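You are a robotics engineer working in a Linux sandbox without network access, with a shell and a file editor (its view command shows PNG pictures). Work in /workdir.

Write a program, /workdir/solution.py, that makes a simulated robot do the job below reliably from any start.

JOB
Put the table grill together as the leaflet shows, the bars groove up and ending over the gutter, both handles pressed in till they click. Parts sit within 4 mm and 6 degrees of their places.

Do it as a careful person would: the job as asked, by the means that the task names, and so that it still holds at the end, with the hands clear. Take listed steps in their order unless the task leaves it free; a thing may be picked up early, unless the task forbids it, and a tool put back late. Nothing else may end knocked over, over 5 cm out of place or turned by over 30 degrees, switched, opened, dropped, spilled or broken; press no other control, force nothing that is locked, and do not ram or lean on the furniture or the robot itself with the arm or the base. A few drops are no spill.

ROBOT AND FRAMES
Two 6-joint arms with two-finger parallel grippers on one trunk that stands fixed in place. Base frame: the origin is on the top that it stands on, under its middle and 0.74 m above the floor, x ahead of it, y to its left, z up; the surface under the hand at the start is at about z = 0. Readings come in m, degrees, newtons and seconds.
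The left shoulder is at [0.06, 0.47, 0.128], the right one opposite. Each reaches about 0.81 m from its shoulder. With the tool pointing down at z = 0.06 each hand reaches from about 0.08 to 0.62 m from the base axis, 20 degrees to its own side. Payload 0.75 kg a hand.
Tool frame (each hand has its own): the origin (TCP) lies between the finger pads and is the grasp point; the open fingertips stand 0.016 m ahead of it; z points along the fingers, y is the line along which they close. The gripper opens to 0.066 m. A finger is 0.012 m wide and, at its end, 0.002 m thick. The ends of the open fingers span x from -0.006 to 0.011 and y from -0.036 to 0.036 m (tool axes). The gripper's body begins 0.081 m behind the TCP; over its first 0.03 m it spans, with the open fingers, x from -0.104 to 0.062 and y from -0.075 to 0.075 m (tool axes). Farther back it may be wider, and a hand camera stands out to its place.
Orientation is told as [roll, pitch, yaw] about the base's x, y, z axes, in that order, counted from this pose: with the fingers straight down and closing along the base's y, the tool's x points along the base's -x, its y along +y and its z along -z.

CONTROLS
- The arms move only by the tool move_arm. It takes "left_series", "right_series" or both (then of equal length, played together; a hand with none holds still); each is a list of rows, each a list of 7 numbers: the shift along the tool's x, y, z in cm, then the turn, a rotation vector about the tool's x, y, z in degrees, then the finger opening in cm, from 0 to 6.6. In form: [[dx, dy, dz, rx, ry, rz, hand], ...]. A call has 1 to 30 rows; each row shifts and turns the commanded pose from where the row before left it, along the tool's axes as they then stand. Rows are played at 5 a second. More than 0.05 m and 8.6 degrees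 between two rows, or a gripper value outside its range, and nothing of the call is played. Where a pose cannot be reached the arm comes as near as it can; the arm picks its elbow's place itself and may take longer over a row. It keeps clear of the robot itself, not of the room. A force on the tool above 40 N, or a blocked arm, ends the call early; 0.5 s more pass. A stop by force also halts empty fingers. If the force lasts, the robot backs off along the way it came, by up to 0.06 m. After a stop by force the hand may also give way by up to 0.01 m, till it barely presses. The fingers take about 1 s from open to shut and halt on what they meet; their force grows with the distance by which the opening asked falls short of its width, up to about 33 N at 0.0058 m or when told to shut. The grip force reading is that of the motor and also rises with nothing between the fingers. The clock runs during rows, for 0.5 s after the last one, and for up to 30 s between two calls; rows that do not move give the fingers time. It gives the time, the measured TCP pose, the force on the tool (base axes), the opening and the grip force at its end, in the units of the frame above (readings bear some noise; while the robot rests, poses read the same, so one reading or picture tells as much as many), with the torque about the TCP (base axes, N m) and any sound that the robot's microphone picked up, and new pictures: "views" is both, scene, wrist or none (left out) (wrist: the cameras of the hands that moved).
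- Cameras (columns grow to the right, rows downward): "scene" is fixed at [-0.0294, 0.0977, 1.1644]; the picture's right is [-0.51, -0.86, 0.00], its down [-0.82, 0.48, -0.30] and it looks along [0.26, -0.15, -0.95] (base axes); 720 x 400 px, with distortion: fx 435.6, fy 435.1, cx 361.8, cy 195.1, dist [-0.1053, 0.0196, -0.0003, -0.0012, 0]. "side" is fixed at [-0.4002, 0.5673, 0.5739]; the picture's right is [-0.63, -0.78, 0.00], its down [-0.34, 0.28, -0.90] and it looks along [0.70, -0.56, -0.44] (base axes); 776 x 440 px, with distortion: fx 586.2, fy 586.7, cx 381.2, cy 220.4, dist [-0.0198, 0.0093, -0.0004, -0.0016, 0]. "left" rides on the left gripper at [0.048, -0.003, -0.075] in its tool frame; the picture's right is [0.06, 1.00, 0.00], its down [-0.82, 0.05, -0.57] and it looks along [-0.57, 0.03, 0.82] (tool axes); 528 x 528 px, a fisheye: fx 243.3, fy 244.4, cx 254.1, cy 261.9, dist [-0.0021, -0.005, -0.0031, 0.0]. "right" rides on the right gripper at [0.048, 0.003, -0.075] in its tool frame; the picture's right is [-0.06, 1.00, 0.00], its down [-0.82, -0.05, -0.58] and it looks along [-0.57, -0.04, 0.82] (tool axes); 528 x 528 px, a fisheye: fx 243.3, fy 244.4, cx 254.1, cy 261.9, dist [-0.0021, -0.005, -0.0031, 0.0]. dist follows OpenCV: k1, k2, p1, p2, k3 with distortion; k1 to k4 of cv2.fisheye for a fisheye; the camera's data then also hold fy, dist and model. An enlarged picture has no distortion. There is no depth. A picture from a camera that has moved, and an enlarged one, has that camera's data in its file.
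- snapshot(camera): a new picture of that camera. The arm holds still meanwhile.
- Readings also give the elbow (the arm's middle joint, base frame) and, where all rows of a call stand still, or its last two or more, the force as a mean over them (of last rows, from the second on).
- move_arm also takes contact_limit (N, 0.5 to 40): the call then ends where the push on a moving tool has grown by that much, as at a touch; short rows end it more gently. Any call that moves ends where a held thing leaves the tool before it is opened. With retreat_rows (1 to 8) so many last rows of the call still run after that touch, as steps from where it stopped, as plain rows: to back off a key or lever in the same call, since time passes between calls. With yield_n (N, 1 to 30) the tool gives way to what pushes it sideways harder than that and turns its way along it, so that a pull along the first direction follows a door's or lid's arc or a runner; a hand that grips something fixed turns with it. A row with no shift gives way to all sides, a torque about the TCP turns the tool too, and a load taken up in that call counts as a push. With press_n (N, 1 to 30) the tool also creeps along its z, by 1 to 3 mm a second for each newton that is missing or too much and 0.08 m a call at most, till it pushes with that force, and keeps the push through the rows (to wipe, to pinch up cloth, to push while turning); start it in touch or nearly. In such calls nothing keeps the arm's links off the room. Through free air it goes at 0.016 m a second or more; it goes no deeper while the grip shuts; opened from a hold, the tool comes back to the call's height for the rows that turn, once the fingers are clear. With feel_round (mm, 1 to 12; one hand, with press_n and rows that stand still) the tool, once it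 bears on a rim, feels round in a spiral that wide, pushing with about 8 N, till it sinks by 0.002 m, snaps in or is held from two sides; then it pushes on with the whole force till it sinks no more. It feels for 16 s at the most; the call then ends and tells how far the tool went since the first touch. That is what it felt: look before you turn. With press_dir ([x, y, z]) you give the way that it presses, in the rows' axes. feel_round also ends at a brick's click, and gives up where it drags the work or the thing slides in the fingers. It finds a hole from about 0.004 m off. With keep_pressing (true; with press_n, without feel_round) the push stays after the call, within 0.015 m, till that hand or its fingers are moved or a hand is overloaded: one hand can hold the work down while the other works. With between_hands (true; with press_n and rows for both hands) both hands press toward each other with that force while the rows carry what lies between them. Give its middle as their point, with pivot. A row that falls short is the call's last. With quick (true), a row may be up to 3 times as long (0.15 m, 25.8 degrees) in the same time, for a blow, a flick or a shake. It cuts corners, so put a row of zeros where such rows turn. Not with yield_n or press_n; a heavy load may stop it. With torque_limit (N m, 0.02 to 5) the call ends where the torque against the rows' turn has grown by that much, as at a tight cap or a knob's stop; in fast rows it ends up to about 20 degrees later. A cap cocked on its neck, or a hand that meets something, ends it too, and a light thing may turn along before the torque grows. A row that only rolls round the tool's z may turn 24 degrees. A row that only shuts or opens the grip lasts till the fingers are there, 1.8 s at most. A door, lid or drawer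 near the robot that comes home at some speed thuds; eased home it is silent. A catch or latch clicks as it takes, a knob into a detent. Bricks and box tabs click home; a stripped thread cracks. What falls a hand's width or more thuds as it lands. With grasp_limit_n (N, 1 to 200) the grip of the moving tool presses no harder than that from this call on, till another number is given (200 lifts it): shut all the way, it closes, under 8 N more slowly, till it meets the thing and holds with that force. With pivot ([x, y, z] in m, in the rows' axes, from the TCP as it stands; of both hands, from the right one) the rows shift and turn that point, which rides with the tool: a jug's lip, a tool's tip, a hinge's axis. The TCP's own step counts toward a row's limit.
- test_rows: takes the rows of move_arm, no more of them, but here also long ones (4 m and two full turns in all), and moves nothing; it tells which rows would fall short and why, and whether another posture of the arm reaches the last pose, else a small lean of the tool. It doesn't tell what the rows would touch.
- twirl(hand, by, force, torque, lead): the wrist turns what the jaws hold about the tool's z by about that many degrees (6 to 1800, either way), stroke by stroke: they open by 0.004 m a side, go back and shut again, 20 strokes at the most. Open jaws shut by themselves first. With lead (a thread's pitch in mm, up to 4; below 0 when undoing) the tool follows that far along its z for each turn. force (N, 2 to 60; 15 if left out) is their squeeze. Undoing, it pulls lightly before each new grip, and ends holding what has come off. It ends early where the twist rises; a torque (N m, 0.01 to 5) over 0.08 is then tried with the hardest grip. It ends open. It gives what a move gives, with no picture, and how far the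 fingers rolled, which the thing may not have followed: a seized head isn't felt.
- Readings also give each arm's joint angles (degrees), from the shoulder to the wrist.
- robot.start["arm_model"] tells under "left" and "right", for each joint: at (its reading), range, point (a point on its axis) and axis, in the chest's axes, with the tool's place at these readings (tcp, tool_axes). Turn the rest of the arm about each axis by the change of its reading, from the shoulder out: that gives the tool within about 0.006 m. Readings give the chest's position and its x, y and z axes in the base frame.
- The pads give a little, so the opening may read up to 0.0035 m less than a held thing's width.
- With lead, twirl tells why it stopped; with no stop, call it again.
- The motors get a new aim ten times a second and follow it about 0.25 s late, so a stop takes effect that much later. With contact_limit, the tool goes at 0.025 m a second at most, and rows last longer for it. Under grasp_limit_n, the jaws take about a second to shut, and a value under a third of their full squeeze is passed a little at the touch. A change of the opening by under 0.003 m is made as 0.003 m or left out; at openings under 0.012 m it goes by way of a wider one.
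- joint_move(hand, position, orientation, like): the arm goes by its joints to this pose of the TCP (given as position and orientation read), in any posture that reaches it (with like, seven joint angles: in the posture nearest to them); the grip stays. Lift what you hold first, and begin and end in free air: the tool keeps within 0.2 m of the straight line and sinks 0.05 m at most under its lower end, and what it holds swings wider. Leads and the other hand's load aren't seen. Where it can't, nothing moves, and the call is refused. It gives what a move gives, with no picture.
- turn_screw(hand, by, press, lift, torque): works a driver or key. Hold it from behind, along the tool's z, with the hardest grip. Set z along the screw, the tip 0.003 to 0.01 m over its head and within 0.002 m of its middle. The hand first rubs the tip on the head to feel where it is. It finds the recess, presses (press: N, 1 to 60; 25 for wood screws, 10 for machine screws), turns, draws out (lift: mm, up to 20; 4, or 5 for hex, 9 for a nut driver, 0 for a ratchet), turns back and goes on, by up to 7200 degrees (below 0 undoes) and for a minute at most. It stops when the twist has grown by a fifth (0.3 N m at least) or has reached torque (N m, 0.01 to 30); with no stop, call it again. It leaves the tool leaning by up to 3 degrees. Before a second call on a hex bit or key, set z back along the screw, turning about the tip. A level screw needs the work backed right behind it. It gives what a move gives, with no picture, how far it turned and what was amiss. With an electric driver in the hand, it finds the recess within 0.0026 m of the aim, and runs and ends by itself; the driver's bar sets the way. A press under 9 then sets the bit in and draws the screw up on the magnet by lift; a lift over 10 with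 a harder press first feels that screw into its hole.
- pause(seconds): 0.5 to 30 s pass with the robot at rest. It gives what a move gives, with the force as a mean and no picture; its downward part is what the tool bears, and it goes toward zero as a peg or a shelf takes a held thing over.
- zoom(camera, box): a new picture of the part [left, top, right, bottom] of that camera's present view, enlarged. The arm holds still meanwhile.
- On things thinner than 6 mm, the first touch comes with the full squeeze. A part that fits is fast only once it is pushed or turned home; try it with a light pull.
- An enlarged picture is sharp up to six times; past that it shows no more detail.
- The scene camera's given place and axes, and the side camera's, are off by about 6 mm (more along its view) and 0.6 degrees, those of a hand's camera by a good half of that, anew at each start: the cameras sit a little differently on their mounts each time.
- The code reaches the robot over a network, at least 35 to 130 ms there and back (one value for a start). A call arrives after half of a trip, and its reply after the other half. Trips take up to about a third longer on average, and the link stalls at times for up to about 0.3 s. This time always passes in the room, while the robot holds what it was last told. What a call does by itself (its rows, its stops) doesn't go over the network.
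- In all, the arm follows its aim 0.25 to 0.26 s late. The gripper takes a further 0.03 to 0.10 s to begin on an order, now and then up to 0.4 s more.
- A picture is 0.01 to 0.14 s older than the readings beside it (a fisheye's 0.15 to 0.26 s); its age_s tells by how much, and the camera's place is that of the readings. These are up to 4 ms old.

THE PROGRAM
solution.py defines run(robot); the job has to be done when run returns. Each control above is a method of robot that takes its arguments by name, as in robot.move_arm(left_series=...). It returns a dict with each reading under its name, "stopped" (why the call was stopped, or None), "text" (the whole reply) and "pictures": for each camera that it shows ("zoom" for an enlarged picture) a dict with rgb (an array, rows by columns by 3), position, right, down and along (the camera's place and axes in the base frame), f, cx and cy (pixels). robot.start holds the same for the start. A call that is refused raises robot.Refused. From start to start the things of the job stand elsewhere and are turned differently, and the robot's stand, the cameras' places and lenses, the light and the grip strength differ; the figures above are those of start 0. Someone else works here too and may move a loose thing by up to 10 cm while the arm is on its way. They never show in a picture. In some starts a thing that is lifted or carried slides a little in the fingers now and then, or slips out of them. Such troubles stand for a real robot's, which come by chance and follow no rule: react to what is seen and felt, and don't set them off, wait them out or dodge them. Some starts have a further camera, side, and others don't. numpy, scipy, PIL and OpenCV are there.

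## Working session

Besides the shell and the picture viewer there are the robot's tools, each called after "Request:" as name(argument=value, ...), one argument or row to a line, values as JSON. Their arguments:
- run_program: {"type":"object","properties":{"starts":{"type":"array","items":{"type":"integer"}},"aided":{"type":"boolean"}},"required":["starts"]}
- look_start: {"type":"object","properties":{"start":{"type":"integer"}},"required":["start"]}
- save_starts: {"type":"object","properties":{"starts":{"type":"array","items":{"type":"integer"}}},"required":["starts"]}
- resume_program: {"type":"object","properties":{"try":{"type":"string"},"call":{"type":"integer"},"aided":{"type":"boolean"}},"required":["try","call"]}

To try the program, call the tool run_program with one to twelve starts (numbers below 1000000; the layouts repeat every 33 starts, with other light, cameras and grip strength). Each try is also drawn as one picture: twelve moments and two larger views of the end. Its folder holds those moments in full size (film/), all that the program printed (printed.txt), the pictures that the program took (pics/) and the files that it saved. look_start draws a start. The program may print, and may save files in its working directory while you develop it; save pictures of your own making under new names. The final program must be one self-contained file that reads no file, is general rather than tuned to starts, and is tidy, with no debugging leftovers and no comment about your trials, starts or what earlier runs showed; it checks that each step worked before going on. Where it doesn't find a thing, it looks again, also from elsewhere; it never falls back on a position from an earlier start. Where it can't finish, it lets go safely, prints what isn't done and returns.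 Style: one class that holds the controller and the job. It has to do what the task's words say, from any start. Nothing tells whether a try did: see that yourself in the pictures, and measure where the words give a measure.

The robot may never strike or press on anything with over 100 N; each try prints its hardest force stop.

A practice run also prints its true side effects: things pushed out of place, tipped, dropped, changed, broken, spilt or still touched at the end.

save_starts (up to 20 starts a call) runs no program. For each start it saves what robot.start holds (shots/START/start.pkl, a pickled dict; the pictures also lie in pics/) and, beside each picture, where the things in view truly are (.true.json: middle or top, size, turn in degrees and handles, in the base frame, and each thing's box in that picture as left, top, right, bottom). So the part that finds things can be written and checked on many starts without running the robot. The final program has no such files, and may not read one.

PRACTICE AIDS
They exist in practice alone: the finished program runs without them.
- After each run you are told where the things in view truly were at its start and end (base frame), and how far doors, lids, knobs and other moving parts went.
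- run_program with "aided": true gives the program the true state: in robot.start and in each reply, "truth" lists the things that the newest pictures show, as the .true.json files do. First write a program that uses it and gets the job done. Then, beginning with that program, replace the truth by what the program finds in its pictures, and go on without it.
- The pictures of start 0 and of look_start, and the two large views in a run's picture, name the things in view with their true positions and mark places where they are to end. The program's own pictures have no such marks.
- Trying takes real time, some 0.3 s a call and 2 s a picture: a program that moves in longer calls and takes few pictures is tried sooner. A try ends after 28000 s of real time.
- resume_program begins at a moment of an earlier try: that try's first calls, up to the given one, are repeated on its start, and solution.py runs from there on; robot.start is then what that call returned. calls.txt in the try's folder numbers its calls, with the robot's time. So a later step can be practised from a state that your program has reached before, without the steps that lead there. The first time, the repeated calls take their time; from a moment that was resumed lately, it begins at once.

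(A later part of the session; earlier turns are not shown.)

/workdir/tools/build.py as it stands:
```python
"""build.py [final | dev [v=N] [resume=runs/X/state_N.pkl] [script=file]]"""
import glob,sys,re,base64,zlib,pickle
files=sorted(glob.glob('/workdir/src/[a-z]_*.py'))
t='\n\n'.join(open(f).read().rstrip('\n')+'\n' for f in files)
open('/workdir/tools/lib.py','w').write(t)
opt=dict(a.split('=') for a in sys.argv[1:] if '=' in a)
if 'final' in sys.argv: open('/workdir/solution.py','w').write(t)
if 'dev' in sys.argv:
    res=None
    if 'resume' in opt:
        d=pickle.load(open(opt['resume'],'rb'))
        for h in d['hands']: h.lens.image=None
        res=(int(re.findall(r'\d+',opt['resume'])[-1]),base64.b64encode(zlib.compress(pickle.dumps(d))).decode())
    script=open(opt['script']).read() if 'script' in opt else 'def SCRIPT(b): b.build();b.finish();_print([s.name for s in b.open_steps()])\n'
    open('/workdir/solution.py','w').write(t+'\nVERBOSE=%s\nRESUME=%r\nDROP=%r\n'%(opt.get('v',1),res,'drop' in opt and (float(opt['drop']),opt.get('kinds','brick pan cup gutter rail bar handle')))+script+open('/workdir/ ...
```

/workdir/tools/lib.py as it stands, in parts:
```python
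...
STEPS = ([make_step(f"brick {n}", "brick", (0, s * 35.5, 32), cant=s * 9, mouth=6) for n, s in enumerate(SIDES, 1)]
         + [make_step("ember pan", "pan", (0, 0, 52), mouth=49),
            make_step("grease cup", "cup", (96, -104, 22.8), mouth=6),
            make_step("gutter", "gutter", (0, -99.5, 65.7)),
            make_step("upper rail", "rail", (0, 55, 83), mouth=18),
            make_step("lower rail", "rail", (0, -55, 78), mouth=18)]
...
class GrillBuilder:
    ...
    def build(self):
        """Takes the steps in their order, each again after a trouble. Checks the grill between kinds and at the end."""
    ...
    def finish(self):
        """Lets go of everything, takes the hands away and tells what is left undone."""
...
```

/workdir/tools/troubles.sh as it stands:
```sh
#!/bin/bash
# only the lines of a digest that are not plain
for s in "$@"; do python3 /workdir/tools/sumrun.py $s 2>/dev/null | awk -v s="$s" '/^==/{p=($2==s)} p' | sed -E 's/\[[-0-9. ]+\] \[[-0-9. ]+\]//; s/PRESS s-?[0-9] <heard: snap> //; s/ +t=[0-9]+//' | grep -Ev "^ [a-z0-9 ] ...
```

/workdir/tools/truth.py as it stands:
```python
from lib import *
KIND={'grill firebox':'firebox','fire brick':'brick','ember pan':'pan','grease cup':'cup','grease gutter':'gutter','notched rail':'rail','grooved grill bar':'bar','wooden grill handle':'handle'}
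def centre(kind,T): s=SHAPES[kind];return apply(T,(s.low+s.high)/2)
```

```bash
cd /workdir && export OMP_NUM_THREADS=1 && ls shots | tr '\n' ' '; cat tools/mock.py; cat tools/layouts.py | head -30; (time python3 tools/mock.py 0 19 3 12) 2>&1 | tail -20
```

```text
0 1 10 11 12 13 14 15 16 17 18 19 2 3 4 5 6 7 8 9 """Kinematic mock: real planner, perfect perception."""
import sys,time,traceback;sys.path.insert(0,'/workdir/tools')
import lib
from layouts import *
np.set_printoptions(precision=3,suppress=True,linewidth=200)
def fake_fit(sights,shape,T,cov,tries=0):
    return Record(T=T,information=np.eye(6)*1e7,support=.8,each=np.full(len(sights),.8),count=100,firmness=.8)
class Mock(GrillBuilder):
    def play(s,hand,path,still=0,**kw):
        s.calls+=1;s.rows+=len(path)+still
        if len(path): hand.q=np.array(path[-1])
        hand.gap=hand.opening or s.w;hand.force=np.zeros(3)
        if hand.load: hand.load.T=s.tool(hand)@hand.hold
        if kw.get('press_n'): s.clicked=True
        return dict(text='click')
    def check_grill(s): pass
    def bear_down(s,h,f): s.clicked=True
    def refit(s,thing,sights): return fake_fit(sights,0,thing.T,0)
    def close_on(s,hand,thing,width): s.w=width;super().close_on(hand,thing,width)
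    def look(s,hand,subject,closely=True):
        s.pics+=1;x=s.sight(hand,hand.lens,hand.q,subject);x.anchored,x.wide,x.hand=True,hand.lens,hand;return x
    def hand_over(s,g,r): s.ev.append('%s>%.0f'%(g.name[0],r.cost));return super().hand_over(g,r)
    def put_down(s,h,step=None): s.ev.append('down');return super().put_down(h,step)
def setup(n):
    start,tr=layout(n)
    b=Mock(Record(start=start));b.calls=b.rows=b.pics=0;b.ev=[];lib.explain=lambda *a:0
    th=things_of(tr)
    for t in th:
        t.T=shifted(t.T,-UP*min(apply(t.T,SHAPES[t.kind].corners)[:,2].min(),0))
    th.append(Record(kind='leaflet',T=pose([max(.62,max(apply(t.T,SHAPES[t.kind].corners)[:,0].max() for t in th if abs(t.T[1,3])<.24)+.02),0,0])))
    for t in th: t.eye,t.merit=None,0
    b.things=th;b.firebox=next(t for t in th if t.kind=='firebox');b.firebox.T=level(b.firebox.T);lib.fit_pose=fake_fit
    for h in b.hands: h.force=np.zeros(3);b.retire(h,True)
    return b
def one(n):
    t0=time.time();b=setup(n);out=[]
    b.calibrate()
    for st in STEPS:
        b.ev=[];t1=time.time()
        try:
            b.back_off();b.build_in(st)
            if st.kind=='handle': b.back_off();b.press_home(b.placed[st.name])
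        except Trouble as e:
            b.ev.append('FAIL %s @%s'%(e,[f.name for f in traceback.extract_tb(sys.exc_info()[2])][2:]))
            for h in b.hands:
                if h.load: b.things=[t for t in b.things if t is not h.load];h.load=None
                h.q=b.joints_for(h,pose([.33,.5*h.side,.3],DOWN_AXES))[0]
        if b.ev or time.time()-t1>15: out.append('%s %s%s'%(st.name[0]+st.name[-1] if st.kind in('bar','brick','handle') else st.kind,' '.join(b.ev),' %.0fs'%(time.time()-t1) if time.time()-t1>15 else ''))
    return '%d: %.0fs calls %d rows %d | '%(n,time.time()-t0,b.calls,b.rows)+'; '.join(out)
if __name__=='__main__':
    from multiprocessing import Pool
    with Pool(2) as p:
        for o in p.imap(one,[int(a) for a in sys.argv[1:]]): print(o,flush=True)
import sys,json,pickle;sys.path.insert(0,'/workdir/tools')
from truth import *
def things_of(truth):
    out=[]
    for t in truth:
        if t['name'] not in KIND: continue
        k=KIND[t['name']];sh=SHAPES[k];yaw=t['yaw']+(90 if k=='bar' else 0)
        if k=='handle' and t['size'][0]<t['size'][1]: yaw+=90
        R=spin(z=yaw)@spin(x=t['tilt'])
        T=shifted(R,np.array(t['centre'])-centre(k,R))
        T=shifted(T,UP*(t['foot_top_z'][0]-apply(T,sh.corners)[:,2].min()))
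        out.append(Record(kind=k,T=T))
    return out
def layout(n):
    seen={}
    for cam in ('scene','side'):
        try: d=json.load(open(f'/workdir/shots/{n}/pics/000_{cam}.true.json'))
        except FileNotFoundError: continue
        for t in d['things']: seen[tuple(t['centre'])]=t
    return pickle.load(open(f'/workdir/shots/{n}/start.pkl','rb')),list(seen.values())
0: 24s calls 440 rows 3996 | rail l>7; h1 l>10; h2 r>10
19: 23s calls 444 rows 4093 | b1 r>9; b2 r>9; h2 r>10
3: 30s calls 423 rows 3712 | cup down; h2 l>6
12: 19s calls 398 rows 3537 | 

real	0m53.536s
user	1m34.547s
sys	0m0.386s
```

```bash
cd /workdir && awk -F']' '{n=substr($1,2)+0; if (n>=270 && n<=470) print}' runs/042_start25/dev.txt | cut -c1-190 | head -120
```

```text
[279]   sink right -0.3
[281]  TROUBLE the cup had to be pushed free  ['pick']
[281] grease cup: the cup had to be pushed free
[282] pick grease cup
[291]    fit refit/cup n=2 sup 0.80/0.78/0.77 firm 0.72 cnt 57 d [ 2.3 -0.2  1. ] [-0.1  0.1 -0. ]   others [0.8, 0.8, 0.8, 0.8, 0.8, 0.8]
[291]  plan_pick cup grease cup left cost 4.6 at [-4.3  4.3 28.9] z [ 0.5 -0.5 -0.6]
[295]    fit reach_for/cup n=1 sup 0.76/0.75 firm 0.62 cnt 43 d [0.1 0.2 0.5] [-0.8  0.4 -0. ]   others 
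[300]  close_on left cup gap 34.8
[301] install left grease cup
[309]    fit weigh/cup n=2 sup 0.80/0.90/0.66 firm 0.59 cnt 78 d [ 2.3 -1.4  3.5] [-2.2  1.3 -1. ]   others [0.8, 0.75]
[316]  sink left 4.4
[321]  sink left 4.2
[325]  sink left 4.3
[330]  sink left 4.3
[335]    fit weigh/cup n=2 sup 0.84/0.84/0.79 firm 0.73 cnt 55 d [-0.1  0.2 -0.2] [ 0.8 -0.1 -1. ]   others [0.84, 0.84]
[341]  sink left 5.3
[347]  sink left 4.2
[352]  sink left 5.9
[357]  sink left 4.3
[362]    fit weigh/cup n=2 sup 0.82/0.80/0.79 firm 0.70 cnt 61 d [0.6 0.3 0.1] [ 1.3 -1.3  0.4]   others [0.82, 0.82]
[369]  sink left 4.3
[375]  sink left 4.1
[380]  sink left 4.4
[385]  sink left 4.4
[386]  put_down left grease cup
[386]   plan_pick cup grease cup left cost 2.3 at [ 0.7  1.2 38.8] z [-0.1 -0.2 -1. ]
[395]   sink left 0.7
[398]  TROUBLE the cup does not go down  ['install']
[398] grease cup: the cup does not go down
[398] pick grease cup
[405]    fit refit/cup n=2 sup 0.76/0.77/0.73 firm 0.68 cnt 75 d [-0.4 -3.8 -1.8] [-0.  -0.3 -0. ]   others [0.81, 0.79, 0.76, 0.76, 0.76, 0.76]
[405]  plan_pick cup grease cup left cost 2.5 at [-1.3 -0.4 38.8] z [ 0.2  0.  -1. ]
[410]    fit reach_for/cup n=1 sup 0.64/0.63 firm 0.56 cnt 49 d [0.  2.3 1.3] [-0.4 -0.6 -0. ]   others 
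[417]  close_on left cup gap 34.5
[418] install left grease cup
[424]    fit weigh/cup n=2 sup 0.91/0.91/0.81 firm 0.90 cnt 61 d [-0.5  1.4  1.3] [-0.3 -0.1  0.2]   others [0.91, 0.91]
[430]  sink left 0.2
[436]    fit seen_at_seat/cup n=2 sup 0.81/0.77/0.81 firm 0.76 cnt 58 d [ 0.2  0.2 -0.7] [-0.3 -0.7 -0.1]   others 
[436]  verify grease cup cup off seat [ 0.2 -0.3 -0.7] [-0.7  0.4 -0.1]
[436] build_in grease cup saved t=806 real 1077
[437] check_grill 
[445] pick gutter
[449]    fit refit/gutter n=2 sup 0.73/0.74/0.71 firm 0.69 cnt 297 d [ 0.1 -2.  -0.2] [0.2 3.1 0.1]   others [0.73, 0.62, 0.52]
[449]  plan_pick gutter gutter right cost 2.2 at [ -5.1 -12.5  21.6] z [ 0.6 -0.  -0.8]
[453]    fit reach_for/gutter n=1 sup 0.85/0.84 firm 0.35 cnt 99 d [0.4 0.4 0.2] [-0.2 -0.4 -0.2]   others 
[458]  close_on right gutter gap 1.4
[459] install right gutter
[463]    fit weigh/gutter n=2 sup 0.79/0.81/0.77 firm 0.63 cnt 174 d [ 0.  -0.4  0.3] [-0.2  1.   0.3]   others [0.79, 0.78]
```

```bash
cd /workdir && export OMP_NUM_THREADS=1 && cat > /tmp/cuponly.py <<'E'
def SCRIPT(b):
    STEPS[:]=[STEPS[3]]
    b.build();b.finish()
E
python3 tools/build.py dev v=2 script=/tmp/cuponly.py && rm -rf src_043 && cp -r src src_043
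```

```text
(no output)
```

Request:
run_program(
  starts=[23,56,89,19,25,0,3,8,27,12],
)

```text
start 23: the program ran to its end; ended at 202 s after 99 calls; force stops 0; side effects: none; picture: runs/043_start23/film.png
truly, at the start (base frame, m): grill firebox middle [0.294, -0.09, 0.051], turned 83.0 degrees; fire brick middle [0.339, -0.309, 0.01], turned 3.0 degrees; fire brick middle [0.32, -0.382, 0.01], turned 0.0 degrees; ember pan middle [0.353, -0.539, 0.01], turned -137.0 degrees; grease cup middle [0.585, -0.409, 0.017], turned -52.0 degrees; grease gutter middle [0.515, -0.283, 0.009], turned -93.0 degrees; notched rail middle [0.453, 0.185, 0.02], turned -84.0 degrees; notched rail middle [0.574, 0.205, 0.015], turned -92.0 degrees; grooved grill bar middle [0.315, 0.295, 0.019], turned -90.0 degrees; grooved grill bar middle [0.315, 0.257, 0.019], turned -90.0 degrees; grooved grill bar middle [0.198, 0.36, 0.009], turned 96.0 degrees; grooved grill bar middle [0.315, 0.181, 0.019], turned -90.0 degrees; grooved grill bar middle [0.315, 0.143, 0.019], turned -90.0 degrees; grooved grill bar middle [0.315, 0.105, 0.019], turned -90.0 degrees; wooden grill handle middle [0.48, -0.099, 0.038], turned -143.0 degrees; wooden grill handle middle [0.527, 0.025, 0.007], turned 88.0 degrees
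truly, at the end (base frame, m): grill firebox middle [0.294, -0.09, 0.051], turned 83.0 degrees; fire brick middle [0.339, -0.309, 0.01], turned 3.0 degrees; fire brick middle [0.32, -0.382, 0.01], turned 0.0 degrees; ember pan middle [0.353, -0.539, 0.01], turned -137.0 degrees; grease cup middle [0.387, -0.005, 0.039], turned -60.0 degrees; grease gutter middle [0.515, -0.283, 0.009], turned -93.0 degrees; notched rail middle [0.453, 0.185, 0.02], turned -84.0 degrees; notched rail middle [0.574, 0.205, 0.015], turned -92.0 degrees; grooved grill bar middle [0.315, 0.295, 0.019], turned -90.0 degrees; grooved grill bar middle [0.315, 0.257, 0.019], turned -90.0 degrees; grooved grill bar middle [0.198, 0.36, 0.009], turned 96.0 degrees; grooved grill bar middle [0.315, 0.181, 0.019], turned -90.0 degrees; grooved grill bar middle [0.315, 0.143, 0.019], turned -90.0 degrees; grooved grill bar middle [0.315, 0.105, 0.019], turned -90.0 degrees; wooden grill handle middle [0.48, -0.099, 0.038], turned -143.0 degrees; wooden grill handle middle [0.527, 0.025, 0.007], turned 88.0 degrees

start 56: the program ran to its end; ended at 375 s after 213 calls; force stops 0; side effects: none; picture: runs/043_start56/film.png
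truly, at the start (base frame, m): grill firebox middle [0.294, -0.09, 0.051], turned 83.0 degrees; fire brick middle [0.339, -0.309, 0.01], turned 3.0 degrees; fire brick middle [0.32, -0.382, 0.01], turned 0.0 degrees; ember pan middle [0.353, -0.539, 0.01], turned -137.0 degrees; grease cup middle [0.585, -0.409, 0.017], turned -52.0 degrees; grease gutter middle [0.515, -0.283, 0.009], turned -93.0 degrees; notched rail middle [0.453, 0.185, 0.02], turned -84.0 degrees; notched rail middle [0.574, 0.205, 0.015], turned -92.0 degrees; grooved grill bar middle [0.315, 0.295, 0.019], turned -90.0 degrees; grooved grill bar middle [0.315, 0.257, 0.019], turned -90.0 degrees; grooved grill bar middle [0.198, 0.36, 0.009], turned 96.0 degrees; grooved grill bar middle [0.315, 0.181, 0.019], turned -90.0 degrees; grooved grill bar middle [0.315, 0.143, 0.019], turned -90.0 degrees; grooved grill bar middle [0.315, 0.105, 0.019], turned -90.0 degrees; wooden grill handle middle [0.48, -0.099, 0.038], turned -143.0 degrees; wooden grill handle middle [0.527, 0.025, 0.007], turned 88.0 degrees
truly, at the end (base frame, m): grill firebox middle [0.288, -0.091, 0.051], turned 84.0 degrees; fire brick middle [0.339, -0.309, 0.01], turned 3.0 degrees; fire brick middle [0.32, -0.382, 0.01], turned 0.0 degrees; ember pan middle [0.353, -0.539, 0.01], turned -137.0 degrees; grease cup middle [0.378, -0.004, 0.039], turned -87.0 degrees; grease gutter middle [0.515, -0.283, 0.009], turned -93.0 degrees; notched rail middle [0.453, 0.185, 0.02], turned -84.0 degrees; notched rail middle [0.574, 0.205, 0.015], turned -92.0 degrees; grooved grill bar middle [0.315, 0.295, 0.019], turned -90.0 degrees; grooved grill bar middle [0.315, 0.257, 0.019], turned -90.0 degrees; grooved grill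 bar middle [0.198, 0.36, 0.009], turned 96.0 degrees; grooved grill bar middle [0.315, 0.181, 0.019], turned -90.0 degrees; grooved grill bar middle [0.315, 0.143, 0.019], turned -90.0 degrees; grooved grill bar middle [0.315, 0.105, 0.019], turned -90.0 degrees; wooden grill handle middle [0.48, -0.099, 0.038], turned -143.0 degrees; wooden grill handle middle [0.527, 0.025, 0.007], turned 88.0 degrees

start 89: the program ran to its end; ended at 212 s after 107 calls; force stops 0; side effects: none; picture: runs/043_start89/film.png
truly, at the start (base frame, m): grill firebox middle [0.294, -0.09, 0.051], turned 83.0 degrees; fire brick middle [0.339, -0.309, 0.01], turned 3.0 degrees; fire brick middle [0.32, -0.382, 0.01], turned 0.0 degrees; ember pan middle [0.353, -0.539, 0.01], turned -137.0 degrees; grease cup middle [0.585, -0.409, 0.017], turned -52.0 degrees; grease gutter middle [0.515, -0.283, 0.009], turned -93.0 degrees; notched rail middle [0.453, 0.185, 0.02], turned -84.0 degrees; notched rail middle [0.574, 0.205, 0.015], turned -92.0 degrees; grooved grill bar middle [0.315, 0.295, 0.019], turned -90.0 degrees; grooved grill bar middle [0.315, 0.257, 0.019], turned -90.0 degrees; grooved grill bar middle [0.198, 0.36, 0.009], turned 96.0 degrees; grooved grill bar middle [0.315, 0.181, 0.019], turned -90.0 degrees; grooved grill bar middle [0.315, 0.143, 0.019], turned -90.0 degrees; grooved grill bar middle [0.315, 0.105, 0.019], turned -90.0 degrees; wooden grill handle middle [0.48, -0.099, 0.038], turned -143.0 degrees; wooden grill handle middle [0.527, 0.025, 0.007], turned 88.0 degrees
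truly, at the end (base frame, m): grill firebox middle [0.294, -0.09, 0.051], turned 83.0 degrees; fire brick middle [0.339, -0.309, 0.01], turned 3.0 degrees; fire brick middle [0.32, -0.382, 0.01], turned 0.0 degrees; ember pan middle [0.353, -0.539, 0.01], turned -137.0 degrees; grease cup middle [0.387, -0.005, 0.039], turned -62.0 degrees; grease gutter middle [0.515, -0.283, 0.009], turned -93.0 degrees; notched rail middle [0.453, 0.185, 0.02], turned -84.0 degrees; notched rail middle [0.574, 0.205, 0.015], turned -92.0 degrees; grooved grill bar middle [0.315, 0.295, 0.019], turned -90.0 degrees; grooved grill bar middle [0.315, 0.257, 0.019], turned -90.0 degrees; grooved grill bar middle [0.198, 0.36, 0.009], turned 96.0 degrees; grooved grill bar middle [0.315, 0.181, 0.019], turned -90.0 degrees; grooved grill bar middle [0.315, 0.143, 0.019], turned -90.0 degrees; grooved grill bar middle [0.315, 0.105, 0.019], turned -90.0 degrees; wooden grill handle middle [0.48, -0.099, 0.038], turned -143.0 degrees; wooden grill handle middle [0.527, 0.025, 0.007], turned 88.0 degrees

start 19: the program ran to its end; ended at 210 s after 98 calls; force stops 0; side effects: none; picture: runs/043_start19/film.png
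truly, at the start (base frame, m): grill firebox middle [0.327, 0.116, 0.051], turned 88.0 degrees; fire brick middle [0.316, -0.082, 0.01], turned 0.0 degrees; fire brick middle [0.316, -0.221, 0.01], turned 12.0 degrees; ember pan middle [0.389, -0.399, 0.01], turned -152.0 degrees; grease cup middle [0.56, -0.023, 0.017], turned -88.0 degrees; grease gutter middle [0.493, -0.115, 0.009], turned -100.0 degrees; notched rail middle [0.46, 0.4, 0.02], turned -90.0 degrees; notched rail middle [0.51, 0.4, 0.02], turned -90.0 degrees; grooved grill bar middle [0.315, 0.495, 0.019], turned -90.0 degrees; grooved grill bar middle [0.315, 0.457, 0.019], turned -90.0 degrees; grooved grill bar middle [0.215, 0.586, 0.009], turned 105.0 degrees; grooved grill bar middle [0.315, 0.381, 0.019], turned -90.0 degrees; grooved grill bar middle [0.315, 0.343, 0.019], turned -90.0 degrees; grooved grill bar middle [0.594, 0.43, 0.009], turned -21.0 degrees; wooden grill handle middle [0.596, -0.178, 0.007], turned -126.0 degrees; wooden grill handle middle [0.6, 0.153, 0.016], turned 180.0 degrees
truly, at the end (base frame, m): grill firebox middle [0.327, 0.116, 0.051], turned 88.0 degrees; fire brick middle [0.316, -0.082, 0.01], turned 0.0 degrees; fire brick middle [0.316, -0.221, 0.01], turned 12.0 degrees; ember pan middle [0.389, -0.399, 0.01], turned -152.0 degrees; grease cup middle [0.413, 0.209, 0.039], turned 165.0 degrees; grease gutter middle [0.493, -0.115, 0.009], turned -100.0 degrees; notched rail middle [0.46, 0.4, 0.02], turned -90.0 degrees; notched rail middle [0.51, 0.4, 0.02], turned -90.0 degrees; grooved grill bar middle [0.315, 0.495, 0.019], turned -90.0 degrees; grooved grill bar middle [0.315, 0.457, 0.019], turned -90.0 degrees; grooved grill bar middle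 [0.215, 0.586, 0.009], turned 105.0 degrees; grooved grill bar middle [0.315, 0.381, 0.019], turned -90.0 degrees; grooved grill bar middle [0.315, 0.343, 0.019], turned -90.0 degrees; grooved grill bar middle [0.594, 0.43, 0.009], turned -21.0 degrees; wooden grill handle middle [0.596, -0.178, 0.007], turned -126.0 degrees; wooden grill handle middle [0.6, 0.153, 0.016], turned 180.0 degrees

start 25: the program ran to its end; ended at 217 s after 107 calls; force stops 0; side effects: none; picture: runs/043_start25/film.png
truly, at the start (base frame, m): grill firebox middle [0.285, 0.103, 0.051], turned 98.0 degrees; fire brick middle [0.32, -0.1, 0.01], turned 0.0 degrees; fire brick middle [0.282, -0.181, 0.01], turned 4.0 degrees; ember pan middle [0.289, -0.339, 0.01], turned -13.0 degrees; grease cup middle [0.439, -0.187, 0.017], turned -132.0 degrees; grease gutter middle [0.571, -0.242, 0.009], turned 69.0 degrees; notched rail middle [0.46, 0.4, 0.02], turned -90.0 degrees; notched rail middle [0.51, 0.4, 0.02], turned -90.0 degrees; grooved grill bar middle [0.315, 0.495, 0.019], turned -90.0 degrees; grooved grill bar middle [0.315, 0.457, 0.019], turned -90.0 degrees; grooved grill bar middle [0.315, 0.419, 0.019], turned -90.0 degrees; grooved grill bar middle [0.254, 0.583, 0.009], turned -108.0 degrees; grooved grill bar middle [0.315, 0.343, 0.019], turned -90.0 degrees; grooved grill bar middle [0.315, 0.305, 0.019], turned -90.0 degrees; wooden grill handle middle [0.564, 0.227, 0.007], turned -178.0 degrees; wooden grill handle middle [0.519, -0.058, 0.007], turned 62.0 degrees
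truly, at the end (base frame, m): grill firebox middle [0.285, 0.103, 0.051], turned 98.0 degrees; fire brick middle [0.32, -0.1, 0.01], turned 0.0 degrees; fire brick middle [0.282, -0.181, 0.01], turned 4.0 degrees; ember pan middle [0.289, -0.339, 0.01], turned -13.0 degrees; grease cup middle [0.352, 0.209, 0.039], turned 146.0 degrees; grease gutter middle [0.571, -0.242, 0.009], turned 69.0 degrees; notched rail middle [0.46, 0.4, 0.02], turned -90.0 degrees; notched rail middle [0.51, 0.4, 0.02], turned -90.0 degrees; grooved grill bar middle [0.315, 0.495, 0.019], turned -90.0 degrees; grooved grill bar middle [0.315, 0.457, 0.019], turned -90.0 degrees; grooved grill bar middle [0.315, 0.419, 0.019], turned -90.0 degrees; grooved grill bar middle [0.254, 0.583, 0.009], turned -108.0 degrees; grooved grill bar middle [0.315, 0.343, 0.019], turned -90.0 degrees; grooved grill bar middle [0.315, 0.305, 0.019], turned -90.0 degrees; wooden grill handle middle [0.564, 0.227, 0.007], turned -178.0 degrees; wooden grill handle middle [0.519, -0.058, 0.007], turned 62.0 degrees

start 0: the program ran to its end; ended at 201 s after 100 calls; force stops 0; side effects: none; picture: runs/043_start0/film.png
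truly, at the start (base frame, m): grill firebox middle [0.232, -0.052, 0.051], turned 10.0 degrees; fire brick middle [0.289, -0.236, 0.01], turned -3.0 degrees; fire brick middle [0.167, -0.317, 0.01], turned 0.0 degrees; ember pan middle [0.338, -0.515, 0.01], turned -50.0 degrees; grease cup middle [0.438, -0.044, 0.017], turned 95.0 degrees; grease gutter middle [0.557, -0.311, 0.009], turned -108.0 degrees; notched rail middle [0.46, 0.25, 0.02], turned -90.0 degrees; notched rail middle [0.546, 0.283, 0.015], turned -74.0 degrees; grooved grill bar middle [0.438, 0.437, 0.009], turned -89.0 degrees; grooved grill bar middle [0.315, 0.307, 0.019], turned -90.0 degrees; grooved grill bar middle [0.315, 0.269, 0.019], turned -90.0 degrees; grooved grill bar middle [0.315, 0.231, 0.019], turned -90.0 degrees; grooved grill bar middle [0.315, 0.193, 0.019], turned -90.0 degrees; grooved grill bar middle [0.315, 0.155, 0.019], turned -90.0 degrees; wooden grill handle middle [0.522, 0.06, 0.007], turned 81.0 degrees; wooden grill handle middle [0.584, -0.125, 0.011], turned -119.0 degrees
truly, at the end (base frame, m): grill firebox middle [0.232, -0.052, 0.051], turned 10.0 degrees; fire brick middle [0.289, -0.236, 0.01], turned -3.0 degrees; fire brick middle [0.167, -0.317, 0.01], turned 0.0 degrees; ember pan middle [0.338, -0.515, 0.01], turned -50.0 degrees; grease cup middle [0.34, -0.116, 0.039], turned 103.0 degrees; grease gutter middle [0.557, -0.311, 0.009], turned -108.0 degrees; notched rail middle [0.46, 0.25, 0.02], turned -90.0 degrees; notched rail middle [0.546, 0.283, 0.015], turned -74.0 degrees; grooved grill bar middle [0.438, 0.437, 0.009], turned -89.0 degrees; grooved grill bar middle [0.315, 0.307, 0.019], turned -90.0 degrees; grooved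 grill bar middle [0.315, 0.269, 0.019], turned -90.0 degrees; grooved grill bar middle [0.315, 0.231, 0.019], turned -90.0 degrees; grooved grill bar middle [0.315, 0.193, 0.019], turned -90.0 degrees; grooved grill bar middle [0.315, 0.155, 0.019], turned -90.0 degrees; wooden grill handle middle [0.522, 0.06, 0.007], turned 81.0 degrees; wooden grill handle middle [0.584, -0.125, 0.011], turned -119.0 degrees

start 3: the program ran to its end; ended at 332 s after 157 calls; force stops 0; side effects: none; picture: runs/043_start3/film.png
truly, at the start (base frame, m): grill firebox middle [0.2, 0.061, 0.051], turned -97.0 degrees; fire brick middle [0.299, -0.15, 0.01], turned 1.0 degrees; fire brick middle [0.317, -0.253, 0.01], turned 9.0 degrees; ember pan middle [0.313, -0.42, 0.01], turned 20.0 degrees; grease cup middle [0.589, -0.034, 0.017], turned 95.0 degrees; grease gutter middle [0.495, -0.168, 0.009], turned -108.0 degrees; notched rail middle [0.438, 0.342, 0.015], turned -89.0 degrees; notched rail middle [0.51, 0.35, 0.02], turned -90.0 degrees; grooved grill bar middle [0.315, 0.445, 0.019], turned -90.0 degrees; grooved grill bar middle [0.326, 0.569, 0.009], turned -89.0 degrees; grooved grill bar middle [0.315, 0.369, 0.019], turned -90.0 degrees; grooved grill bar middle [0.315, 0.331, 0.019], turned -90.0 degrees; grooved grill bar middle [0.315, 0.293, 0.019], turned -90.0 degrees; grooved grill bar middle [0.315, 0.255, 0.019], turned -90.0 degrees; wooden grill handle middle [0.384, 0.135, 0.007], turned -170.0 degrees; wooden grill handle middle [0.568, 0.202, 0.007], turned 167.0 degrees
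truly, at the end (base frame, m): grill firebox middle [0.2, 0.061, 0.051], turned -97.0 degrees; fire brick middle [0.299, -0.15, 0.01], turned 1.0 degrees; fire brick middle [0.317, -0.253, 0.01], turned 9.0 degrees; ember pan middle [0.313, -0.42, 0.01], turned 20.0 degrees; grease cup middle [0.108, -0.024, 0.039], turned -1.0 degrees; grease gutter middle [0.495, -0.168, 0.009], turned -108.0 degrees; notched rail middle [0.438, 0.342, 0.015], turned -89.0 degrees; notched rail middle [0.51, 0.35, 0.02], turned -90.0 degrees; grooved grill bar middle [0.315, 0.445, 0.019], turned -90.0 degrees; grooved grill bar middle [0.326, 0.569, 0.009], turned -89.0 degrees; grooved grill bar middle [0.315, 0.369, 0.019], turned -90.0 degrees; grooved grill bar middle [0.315, 0.331, 0.019], turned -90.0 degrees; grooved grill bar middle [0.315, 0.293, 0.019], turned -90.0 degrees; grooved grill bar middle [0.315, 0.255, 0.019], turned -90.0 degrees; wooden grill handle middle [0.384, 0.135, 0.007], turned -170.0 degrees; wooden grill handle middle [0.568, 0.202, 0.007], turned 167.0 degrees

start 8: the program ran to its end; ended at 309 s after 140 calls; force stops 0; side effects: none; picture: runs/043_start8/film.png
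truly, at the start (base frame, m): grill firebox middle [0.233, 0.04, 0.051], turned -86.0 degrees; fire brick middle [0.27, -0.15, 0.01], turned 0.0 degrees; fire brick middle [0.148, -0.224, 0.01], turned -4.0 degrees; ember pan middle [0.299, -0.377, 0.01], turned -161.0 degrees; grease cup middle [0.662, -0.119, 0.017], turned 37.0 degrees; grease gutter middle [0.497, -0.194, 0.009], turned -92.0 degrees; notched rail middle [0.4, 0.362, 0.02], turned -84.0 degrees; notched rail middle [0.487, 0.366, 0.015], turned -85.0 degrees; grooved grill bar middle [0.239, 0.526, 0.007], turned -115.0 degrees; grooved grill bar middle [0.265, 0.407, 0.019], turned -90.0 degrees; grooved grill bar middle [0.265, 0.369, 0.019], turned -90.0 degrees; grooved grill bar middle [0.265, 0.331, 0.019], turned -90.0 degrees; grooved grill bar middle [0.265, 0.293, 0.019], turned -90.0 degrees; grooved grill bar middle [0.265, 0.255, 0.019], turned -90.0 degrees; wooden grill handle middle [0.414, 0.144, 0.007], turned -130.0 degrees; wooden grill handle middle [0.432, -0.026, 0.007], turned 162.0 degrees
truly, at the end (base frame, m): grill firebox middle [0.194, 0.078, 0.051], turned -87.0 degrees; fire brick middle [0.27, -0.15, 0.01], turned 0.0 degrees; fire brick middle [0.148, -0.224, 0.01], turned -4.0 degrees; ember pan middle [0.299, -0.377, 0.01], turned -161.0 degrees; grease cup middle [0.117, -0.022, 0.039], turned 83.0 degrees; grease gutter middle [0.497, -0.194, 0.009], turned -92.0 degrees; notched rail middle [0.4, 0.362, 0.02], turned -84.0 degrees; notched rail middle [0.487, 0.366, 0.015], turned -85.0 degrees; grooved grill bar middle [0.239, 0.526, 0.007], turned -115.0 degrees; grooved grill bar middle [0.265, 0.407, 0.019], turned -90.0 degrees; grooved grill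 bar middle [0.265, 0.369, 0.019], turned -90.0 degrees; grooved grill bar middle [0.265, 0.331, 0.019], turned -90.0 degrees; grooved grill bar middle [0.265, 0.293, 0.019], turned -90.0 degrees; grooved grill bar middle [0.265, 0.255, 0.019], turned -90.0 degrees; wooden grill handle middle [0.414, 0.144, 0.007], turned -130.0 degrees; wooden grill handle middle [0.432, -0.026, 0.007], turned 162.0 degrees

start 27: the program ran to its end; ended at 214 s after 98 calls; force stops 0; side effects: none; picture: runs/043_start27/film.png
truly, at the start (base frame, m): grill firebox middle [0.213, 0.047, 0.051], turned -76.0 degrees; fire brick middle [0.448, -0.112, 0.01], turned 102.0 degrees; fire brick middle [0.202, -0.184, 0.01], turned -9.0 degrees; ember pan middle [0.296, -0.356, 0.01], turned -171.0 degrees; grease cup middle [0.404, 0.033, 0.017], turned 80.0 degrees; grease gutter middle [0.546, -0.154, 0.009], turned -89.0 degrees; notched rail middle [0.46, 0.4, 0.02], turned -90.0 degrees; notched rail middle [0.51, 0.4, 0.02], turned -90.0 degrees; grooved grill bar middle [0.288, 0.584, 0.007], turned 56.0 degrees; grooved grill bar middle [0.315, 0.457, 0.019], turned -90.0 degrees; grooved grill bar middle [0.315, 0.419, 0.019], turned -90.0 degrees; grooved grill bar middle [0.315, 0.381, 0.019], turned -90.0 degrees; grooved grill bar middle [0.315, 0.343, 0.019], turned -90.0 degrees; grooved grill bar middle [0.315, 0.305, 0.019], turned -90.0 degrees; wooden grill handle middle [0.424, 0.167, 0.007], turned 151.0 degrees; wooden grill handle middle [0.559, 0.315, 0.009], turned 179.0 degrees
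truly, at the end (base frame, m): grill firebox middle [0.213, 0.047, 0.051], turned -76.0 degrees; fire brick middle [0.448, -0.112, 0.01], turned 102.0 degrees; fire brick middle [0.202, -0.184, 0.01], turned -9.0 degrees; ember pan middle [0.296, -0.356, 0.01], turned -171.0 degrees; grease cup middle [0.157, -0.066, 0.039], turned 3.0 degrees; grease gutter middle [0.546, -0.154, 0.009], turned -89.0 degrees; notched rail middle [0.46, 0.4, 0.02], turned -90.0 degrees; notched rail middle [0.51, 0.4, 0.02], turned -90.0 degrees; grooved grill bar middle [0.288, 0.584, 0.007], turned 56.0 degrees; grooved grill bar middle [0.315, 0.457, 0.019], turned -90.0 degrees; grooved grill bar middle [0.315, 0.419, 0.019], turned -90.0 degrees; grooved grill bar middle [0.315, 0.381, 0.019], turned -90.0 degrees; grooved grill bar middle [0.315, 0.343, 0.019], turned -90.0 degrees; grooved grill bar middle [0.315, 0.305, 0.019], turned -90.0 degrees; wooden grill handle middle [0.424, 0.167, 0.007], turned 151.0 degrees; wooden grill handle middle [0.559, 0.315, 0.009], turned 179.0 degrees

start 12: the program ran to its end; ended at 195 s after 90 calls; force stops 0; side effects: none; picture: runs/043_start12/film.png
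truly, at the start (base frame, m): grill firebox middle [0.266, 0.028, 0.051], turned 1.0 degrees; fire brick middle [0.36, -0.161, 0.01], turned 0.0 degrees; fire brick middle [0.286, -0.235, 0.01], turned -3.0 degrees; ember pan middle [0.411, -0.418, 0.01], turned -78.0 degrees; grease cup middle [0.553, -0.041, 0.017], turned 38.0 degrees; grease gutter middle [0.544, -0.228, 0.009], turned -85.0 degrees; notched rail middle [0.433, 0.376, 0.015], turned -93.0 degrees; notched rail middle [0.51, 0.35, 0.02], turned -90.0 degrees; grooved grill bar middle [0.592, 0.41, 0.009], turned 16.0 degrees; grooved grill bar middle [0.226, 0.489, 0.009], turned 146.0 degrees; grooved grill bar middle [0.315, 0.369, 0.019], turned -90.0 degrees; grooved grill bar middle [0.315, 0.331, 0.019], turned -90.0 degrees; grooved grill bar middle [0.422, 0.175, 0.009], turned 92.0 degrees; grooved grill bar middle [0.315, 0.255, 0.019], turned -90.0 degrees; wooden grill handle middle [0.525, 0.093, 0.04], turned -90.0 degrees; wooden grill handle middle [0.6, 0.072, 0.016], turned 180.0 degrees
truly, at the end (base frame, m): grill firebox middle [0.266, 0.028, 0.051], turned 1.0 degrees; fire brick middle [0.36, -0.161, 0.01], turned 0.0 degrees; fire brick middle [0.286, -0.235, 0.01], turned -3.0 degrees; ember pan middle [0.411, -0.418, 0.01], turned -78.0 degrees; grease cup middle [0.364, -0.052, 0.039], turned 104.0 degrees; grease gutter middle [0.544, -0.228, 0.009], turned -85.0 degrees; notched rail middle [0.433, 0.376, 0.015], turned -93.0 degrees; notched rail middle [0.51, 0.35, 0.02], turned -90.0 degrees; grooved grill bar middle [0.592, 0.41, 0.009], turned 16.0 degrees; grooved grill bar middle [0.226, 0.489, 0.009], turned 146.0 degrees; grooved grill bar middle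 [0.315, 0.369, 0.019], turned -90.0 degrees; grooved grill bar middle [0.315, 0.331, 0.019], turned -90.0 degrees; grooved grill bar middle [0.422, 0.175, 0.009], turned 92.0 degrees; grooved grill bar middle [0.315, 0.255, 0.019], turned -90.0 degrees; wooden grill handle middle [0.525, 0.093, 0.04], turned -90.0 degrees; wooden grill handle middle [0.6, 0.072, 0.016], turned 180.0 degrees
```

```bash
cd /workdir; W=170 tools/troubles.sh 043_start23 043_start56 043_start89 043_start19 043_start25 043_start0 043_start3 043_start8 043_start27 043_start12; echo; cut -c1-200 runs/043_start56/dev.txt
```

```text
== 043_start23
 END sim 2[99]  sim 202 real 247
== 043_start56
 grease cup[204] (han:0.52 bar:0.41 n=20) R4 s6 s6 s6 s6 s6 s6 s6 s6 s6 s6 s6 s6 PD R4 s0 
     !![169] the cup does not go down  install R4 s-0
 END sim 3[213]  sim 374 real 483
== 043_start89
 END sim 2[107]  sim 212 real 266
== 043_start19
 END sim 2[98]  sim 210 real 257
== 043_start25
 END sim 2[107]  sim 217 real 259
== 043_start0
 END sim 2[100]  sim 201 real 242
== 043_start3
     !![64] the cup is not where it was seen  inspect STOCK
 grease cup[148] (han:0.54 han:0.53 cup:0.69! bar:0.35 n=20) R16 PD L3 s-0 L3 s-1
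 END sim 3[157]  sim 332 real 387
== 043_start8
     !![34] the firebox is not where it was seen  calibrate STOCK
 grease cup[131] (han:0.61! han:0.51 bar:0.39 n=20) R19 PD L3 s-0 R3 s-0
 END sim 3[140]  sim 309 real 380
== 043_start27
 END sim 2[98]  sim 214 real 245
== 043_start12
 END sim 1[90]  sim 194 real 239

[0] take_stock 
[52]    fit <genexpr>/firebox n=1 sup 0.80/0.80 firm 0.80 cnt 577 d [-0.  0.  0.] [-0.  0. -0.]   others [0.8, 0.78, 0.78, 0.78, 0.76, 0.76]
[52]  calibrate  [array([ 0.4, -0.4, -0.2, -1.6, -1.9, -0.7]), array([ 0.5,  0.5, -0.3, -4.1, -0.4,  2.1])] t=123
[52] take_stock  han:0.52 bar:0.41 n=20 saved t=123 real 162
[52] pick grease cup
[58]    fit refit/cup n=2 sup 0.73/0.69/0.74 firm 0.64 cnt 92 d [ 3.4  0.7 -0.5] [-0.2 -0.  -0.3]   others [0.73, 0.73, 0.73, 0.29, 0.23, 0.22]
[58]  plan_pick cup grease cup right cost 3.9 at [ 0.  0. 38.] z [ 0. -0. -1.]
[62]    fit reach_for/cup n=1 sup 0.60/0.60 firm 0.52 cnt 46 d [ 0.1 -0.9 -1. ] [ 0.9  0.7 -0. ]   others 
[69]  close_on right cup gap 34.6
[70] install right grease cup
[77]    fit weigh/cup n=2 sup 0.88/0.89/0.75 firm 0.84 cnt 65 d [ 1.4 -1.4  2.4] [0.6 1.1 0.7]   others [0.88, 0.88]
[84]  sink right 6.4
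[90]  sink right 6.4
[95]  sink right 6.4
[100]  sink right 6.1
[105]    fit weigh/cup n=2 sup 0.85/0.88/0.72 firm 0.84 cnt 66 d [ 0.2 -0.1  0.2] [-0.4 -0.9  0.6]   others [0.85, 0.85]
[112]  sink right 6.3
[118]  sink right 6.2
[124]  sink right 6.1
[129]  sink right 6.3
[134]    fit weigh/cup n=2 sup 0.90/0.90/0.81 firm 0.89 cnt 70 d [-0.4 -0.4  0.2] [-0.9 -0.   0.4]   others [0.9, 0.9]
[140]  sink right 6.5
[146]  sink right 6.0
[152]  sink right 5.7
[157]  sink right 6.2
[158]  put_down right grease cup
[158]   plan_pick cup grease cup right cost 3.7 at [ 0.  0. 38.] z [ 0. -0. -1.]
[166]   sink right 0.1
[169]  TROUBLE the cup does not go down  ['install']
[169] grease cup: the cup does not go down
[169] pick grease cup
[176]    fit refit/cup n=2 sup 0.83/0.88/0.74 firm 0.80 cnt 103 d [4.9 0.6 1.3] [ 0.6 -0.3 -0.1]   others [0.84, 0.83, 0.83, 0.82, 0.82, 0.81]
[176]  plan_pick cup grease cup right cost 3.7 at [-0.  0. 38.] z [ 0. -0. -1.]
[180]    fit reach_for/cup n=1 sup 0.90/0.87 firm 0.85 cnt 46 d [-0.3 -0.7  0.9] [-0.1  0.1 -0. ]   others 
[185]  close_on right cup gap 34.6
[186] install right grease cup
[192]    fit weigh/cup n=2 sup 0.75/0.69/0.79 firm 0.72 cnt 65 d [-0.9  0.2 -1.5] [-0.2  1.6  0. ]   others [0.75, 0.74]
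[198]  sink right -0.3
[204]    fit seen_at_seat/cup n=2 sup 0.76/0.83/0.62 firm 0.70 cnt 70 d [-0.5 -0.9 -0.7] [-0.6  0.5  0.5]   others 
[204]  verify grease cup cup off seat [-0.9  0.4 -0.7] [0.4 0.7 0.5]
[204] build_in grease cup saved t=349 real 463
[205] check_grill 
[212] finish 
[213]  The grill is put together.
[213] END sim 374 real 483
```

```bash
cd /workdir && ls runs/043_start56/*.jpg; export OMP_NUM_THREADS=1; python3 - <<'E'
import cv2,numpy as np
a=[cv2.imread('runs/043_start56/'+f) for f in ('o0077_weigh_cup.jpg','o0134_weigh_cup.jpg')]
cv2.imwrite('/tmp/c11_a.jpg',np.vstack(a))
E
cat tools/redo.py | head -60
```

```text
runs/043_start56/o0052_<genexpr>_firebox.jpg
runs/043_start56/o0058_refit_cup.jpg
runs/043_start56/o0062_reach_for_cup.jpg
runs/043_start56/o0077_weigh_cup.jpg
runs/043_start56/o0105_weigh_cup.jpg
runs/043_start56/o0134_weigh_cup.jpg
runs/043_start56/o0176_refit_cup.jpg
runs/043_start56/o0180_reach_for_cup.jpg
runs/043_start56/o0192_weigh_cup.jpg
runs/043_start56/o0204_seen_at_seat_cup.jpg
"""Offline access to a run's dump: load(run) -> list of fit records with .sights rebuilt."""
import sys,pickle;sys.path.insert(0,'/workdir/tools')
from lib import *
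import lib
np.set_printoptions(precision=1,suppress=True,linewidth=200)
NAMES=dict(SHAPES,FINGER=FINGER,PALM=PALM,LINK=LINK)
class Dump:
    def __init__(s,run):
        import glob
        s.fits,s.pics,s.start=pickle.load(open(glob.glob(f'/workdir/runs/{run}*/dump.pkl')[0],'rb'));s.cache={}
    def view(s,n):
        if n not in s.cache:
            p=dict(s.pics[n]);p['rgb']=cv2.imdecode(p['rgb'],1)[...,::-1];s.cache[n]=make_view(p)
        return s.cache[n]
    def sights(s,d):
        return [Record(view=s.view(n),camera=c,doubt=u,blockers=[(NAMES[a],b) for a,b in bl]) for n,c,u,bl in d['sights']]
def draw(sight,shape,T,im=None,col=(0,255,0)):
    v=sight.view
    if im is None: im=np.ascontiguousarray((255*np.clip((v.image-16)/255.,0,1)**.65).astype(np.uint8))
    mid,half=seen_pieces(sight,shape,T);M=inv(sight.camera)
    for p,q in zip(project(v,apply(M,mid-.4*half)),project(v,apply(M,mid+.4*half))):
        cv2.line(im,tuple(np.round(p*16).astype(int)),tuple(np.round(q*16).astype(int)),col,1,cv2.LINE_AA,4)
    return im
def builder(path):
    b=GrillBuilder.__new__(GrillBuilder);vars(b).update(pickle.load(open(path,'rb')))
    vars(b).setdefault('snags',[]);vars(b).setdefault('cameras',collections.deque(maxlen=30))
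    b.furniture=[(MAST,np.eye(4))]+[(FOOT,pose(h.arm.shoulder*[1,1,0])) for h in b.hands];return b
def moves(run):
    M=pickle.load(open(f'/workdir/runs/{run}/moves.pkl','rb'))
    calls=[int(l.split()[0]) for l in open(f'/workdir/runs/{run}/calls.txt') if 'move_arm' in l]
    return dict(zip(calls[-len(M):],M))
def chart_image(c,things,crop=None,scale=1,col=(0,255,0),im=None):
    low=c.low;high=low+np.array(c.shown.shape)*CELL/2-1e-6
    if im is None:
        im,_=top_view(c.views,low,high);im=np.ascontiguousarray((255*np.clip((np.exp(im)-16)/255,0,1)**.7).astype(np.uint8))
        im=cv2.resize(im,None,fx=scale,fy=scale,interpolation=cv2.INTER_CUBIC)
    for t in things:
        sh=SHAPES[t.kind];i=visible_edges(c.views[0],c.views[0].T,sh,t.T)
        a,b=[(chart_pixels(c,apply(t.T,sh.mid[i]+k*sh.half[i]))+.5)*scale-.5 for k in(-.4,.4)]
        for p,q in zip(a,b): cv2.line(im,tuple(np.rint(p*16).astype(int)),tuple(np.rint(q*16).astype(int)),col,1,cv2.LINE_AA,4)
    if crop is not None:
        (x,y),r=crop;i,j=((np.array([x,y])-low)/(CELL/2)*scale).astype(int);r=int(r/(CELL/2)*scale)
        im=np.pad(im,((r,r),(r,r),(0,0)))[i:i+2*r,j:j+2*r]
    return im
```

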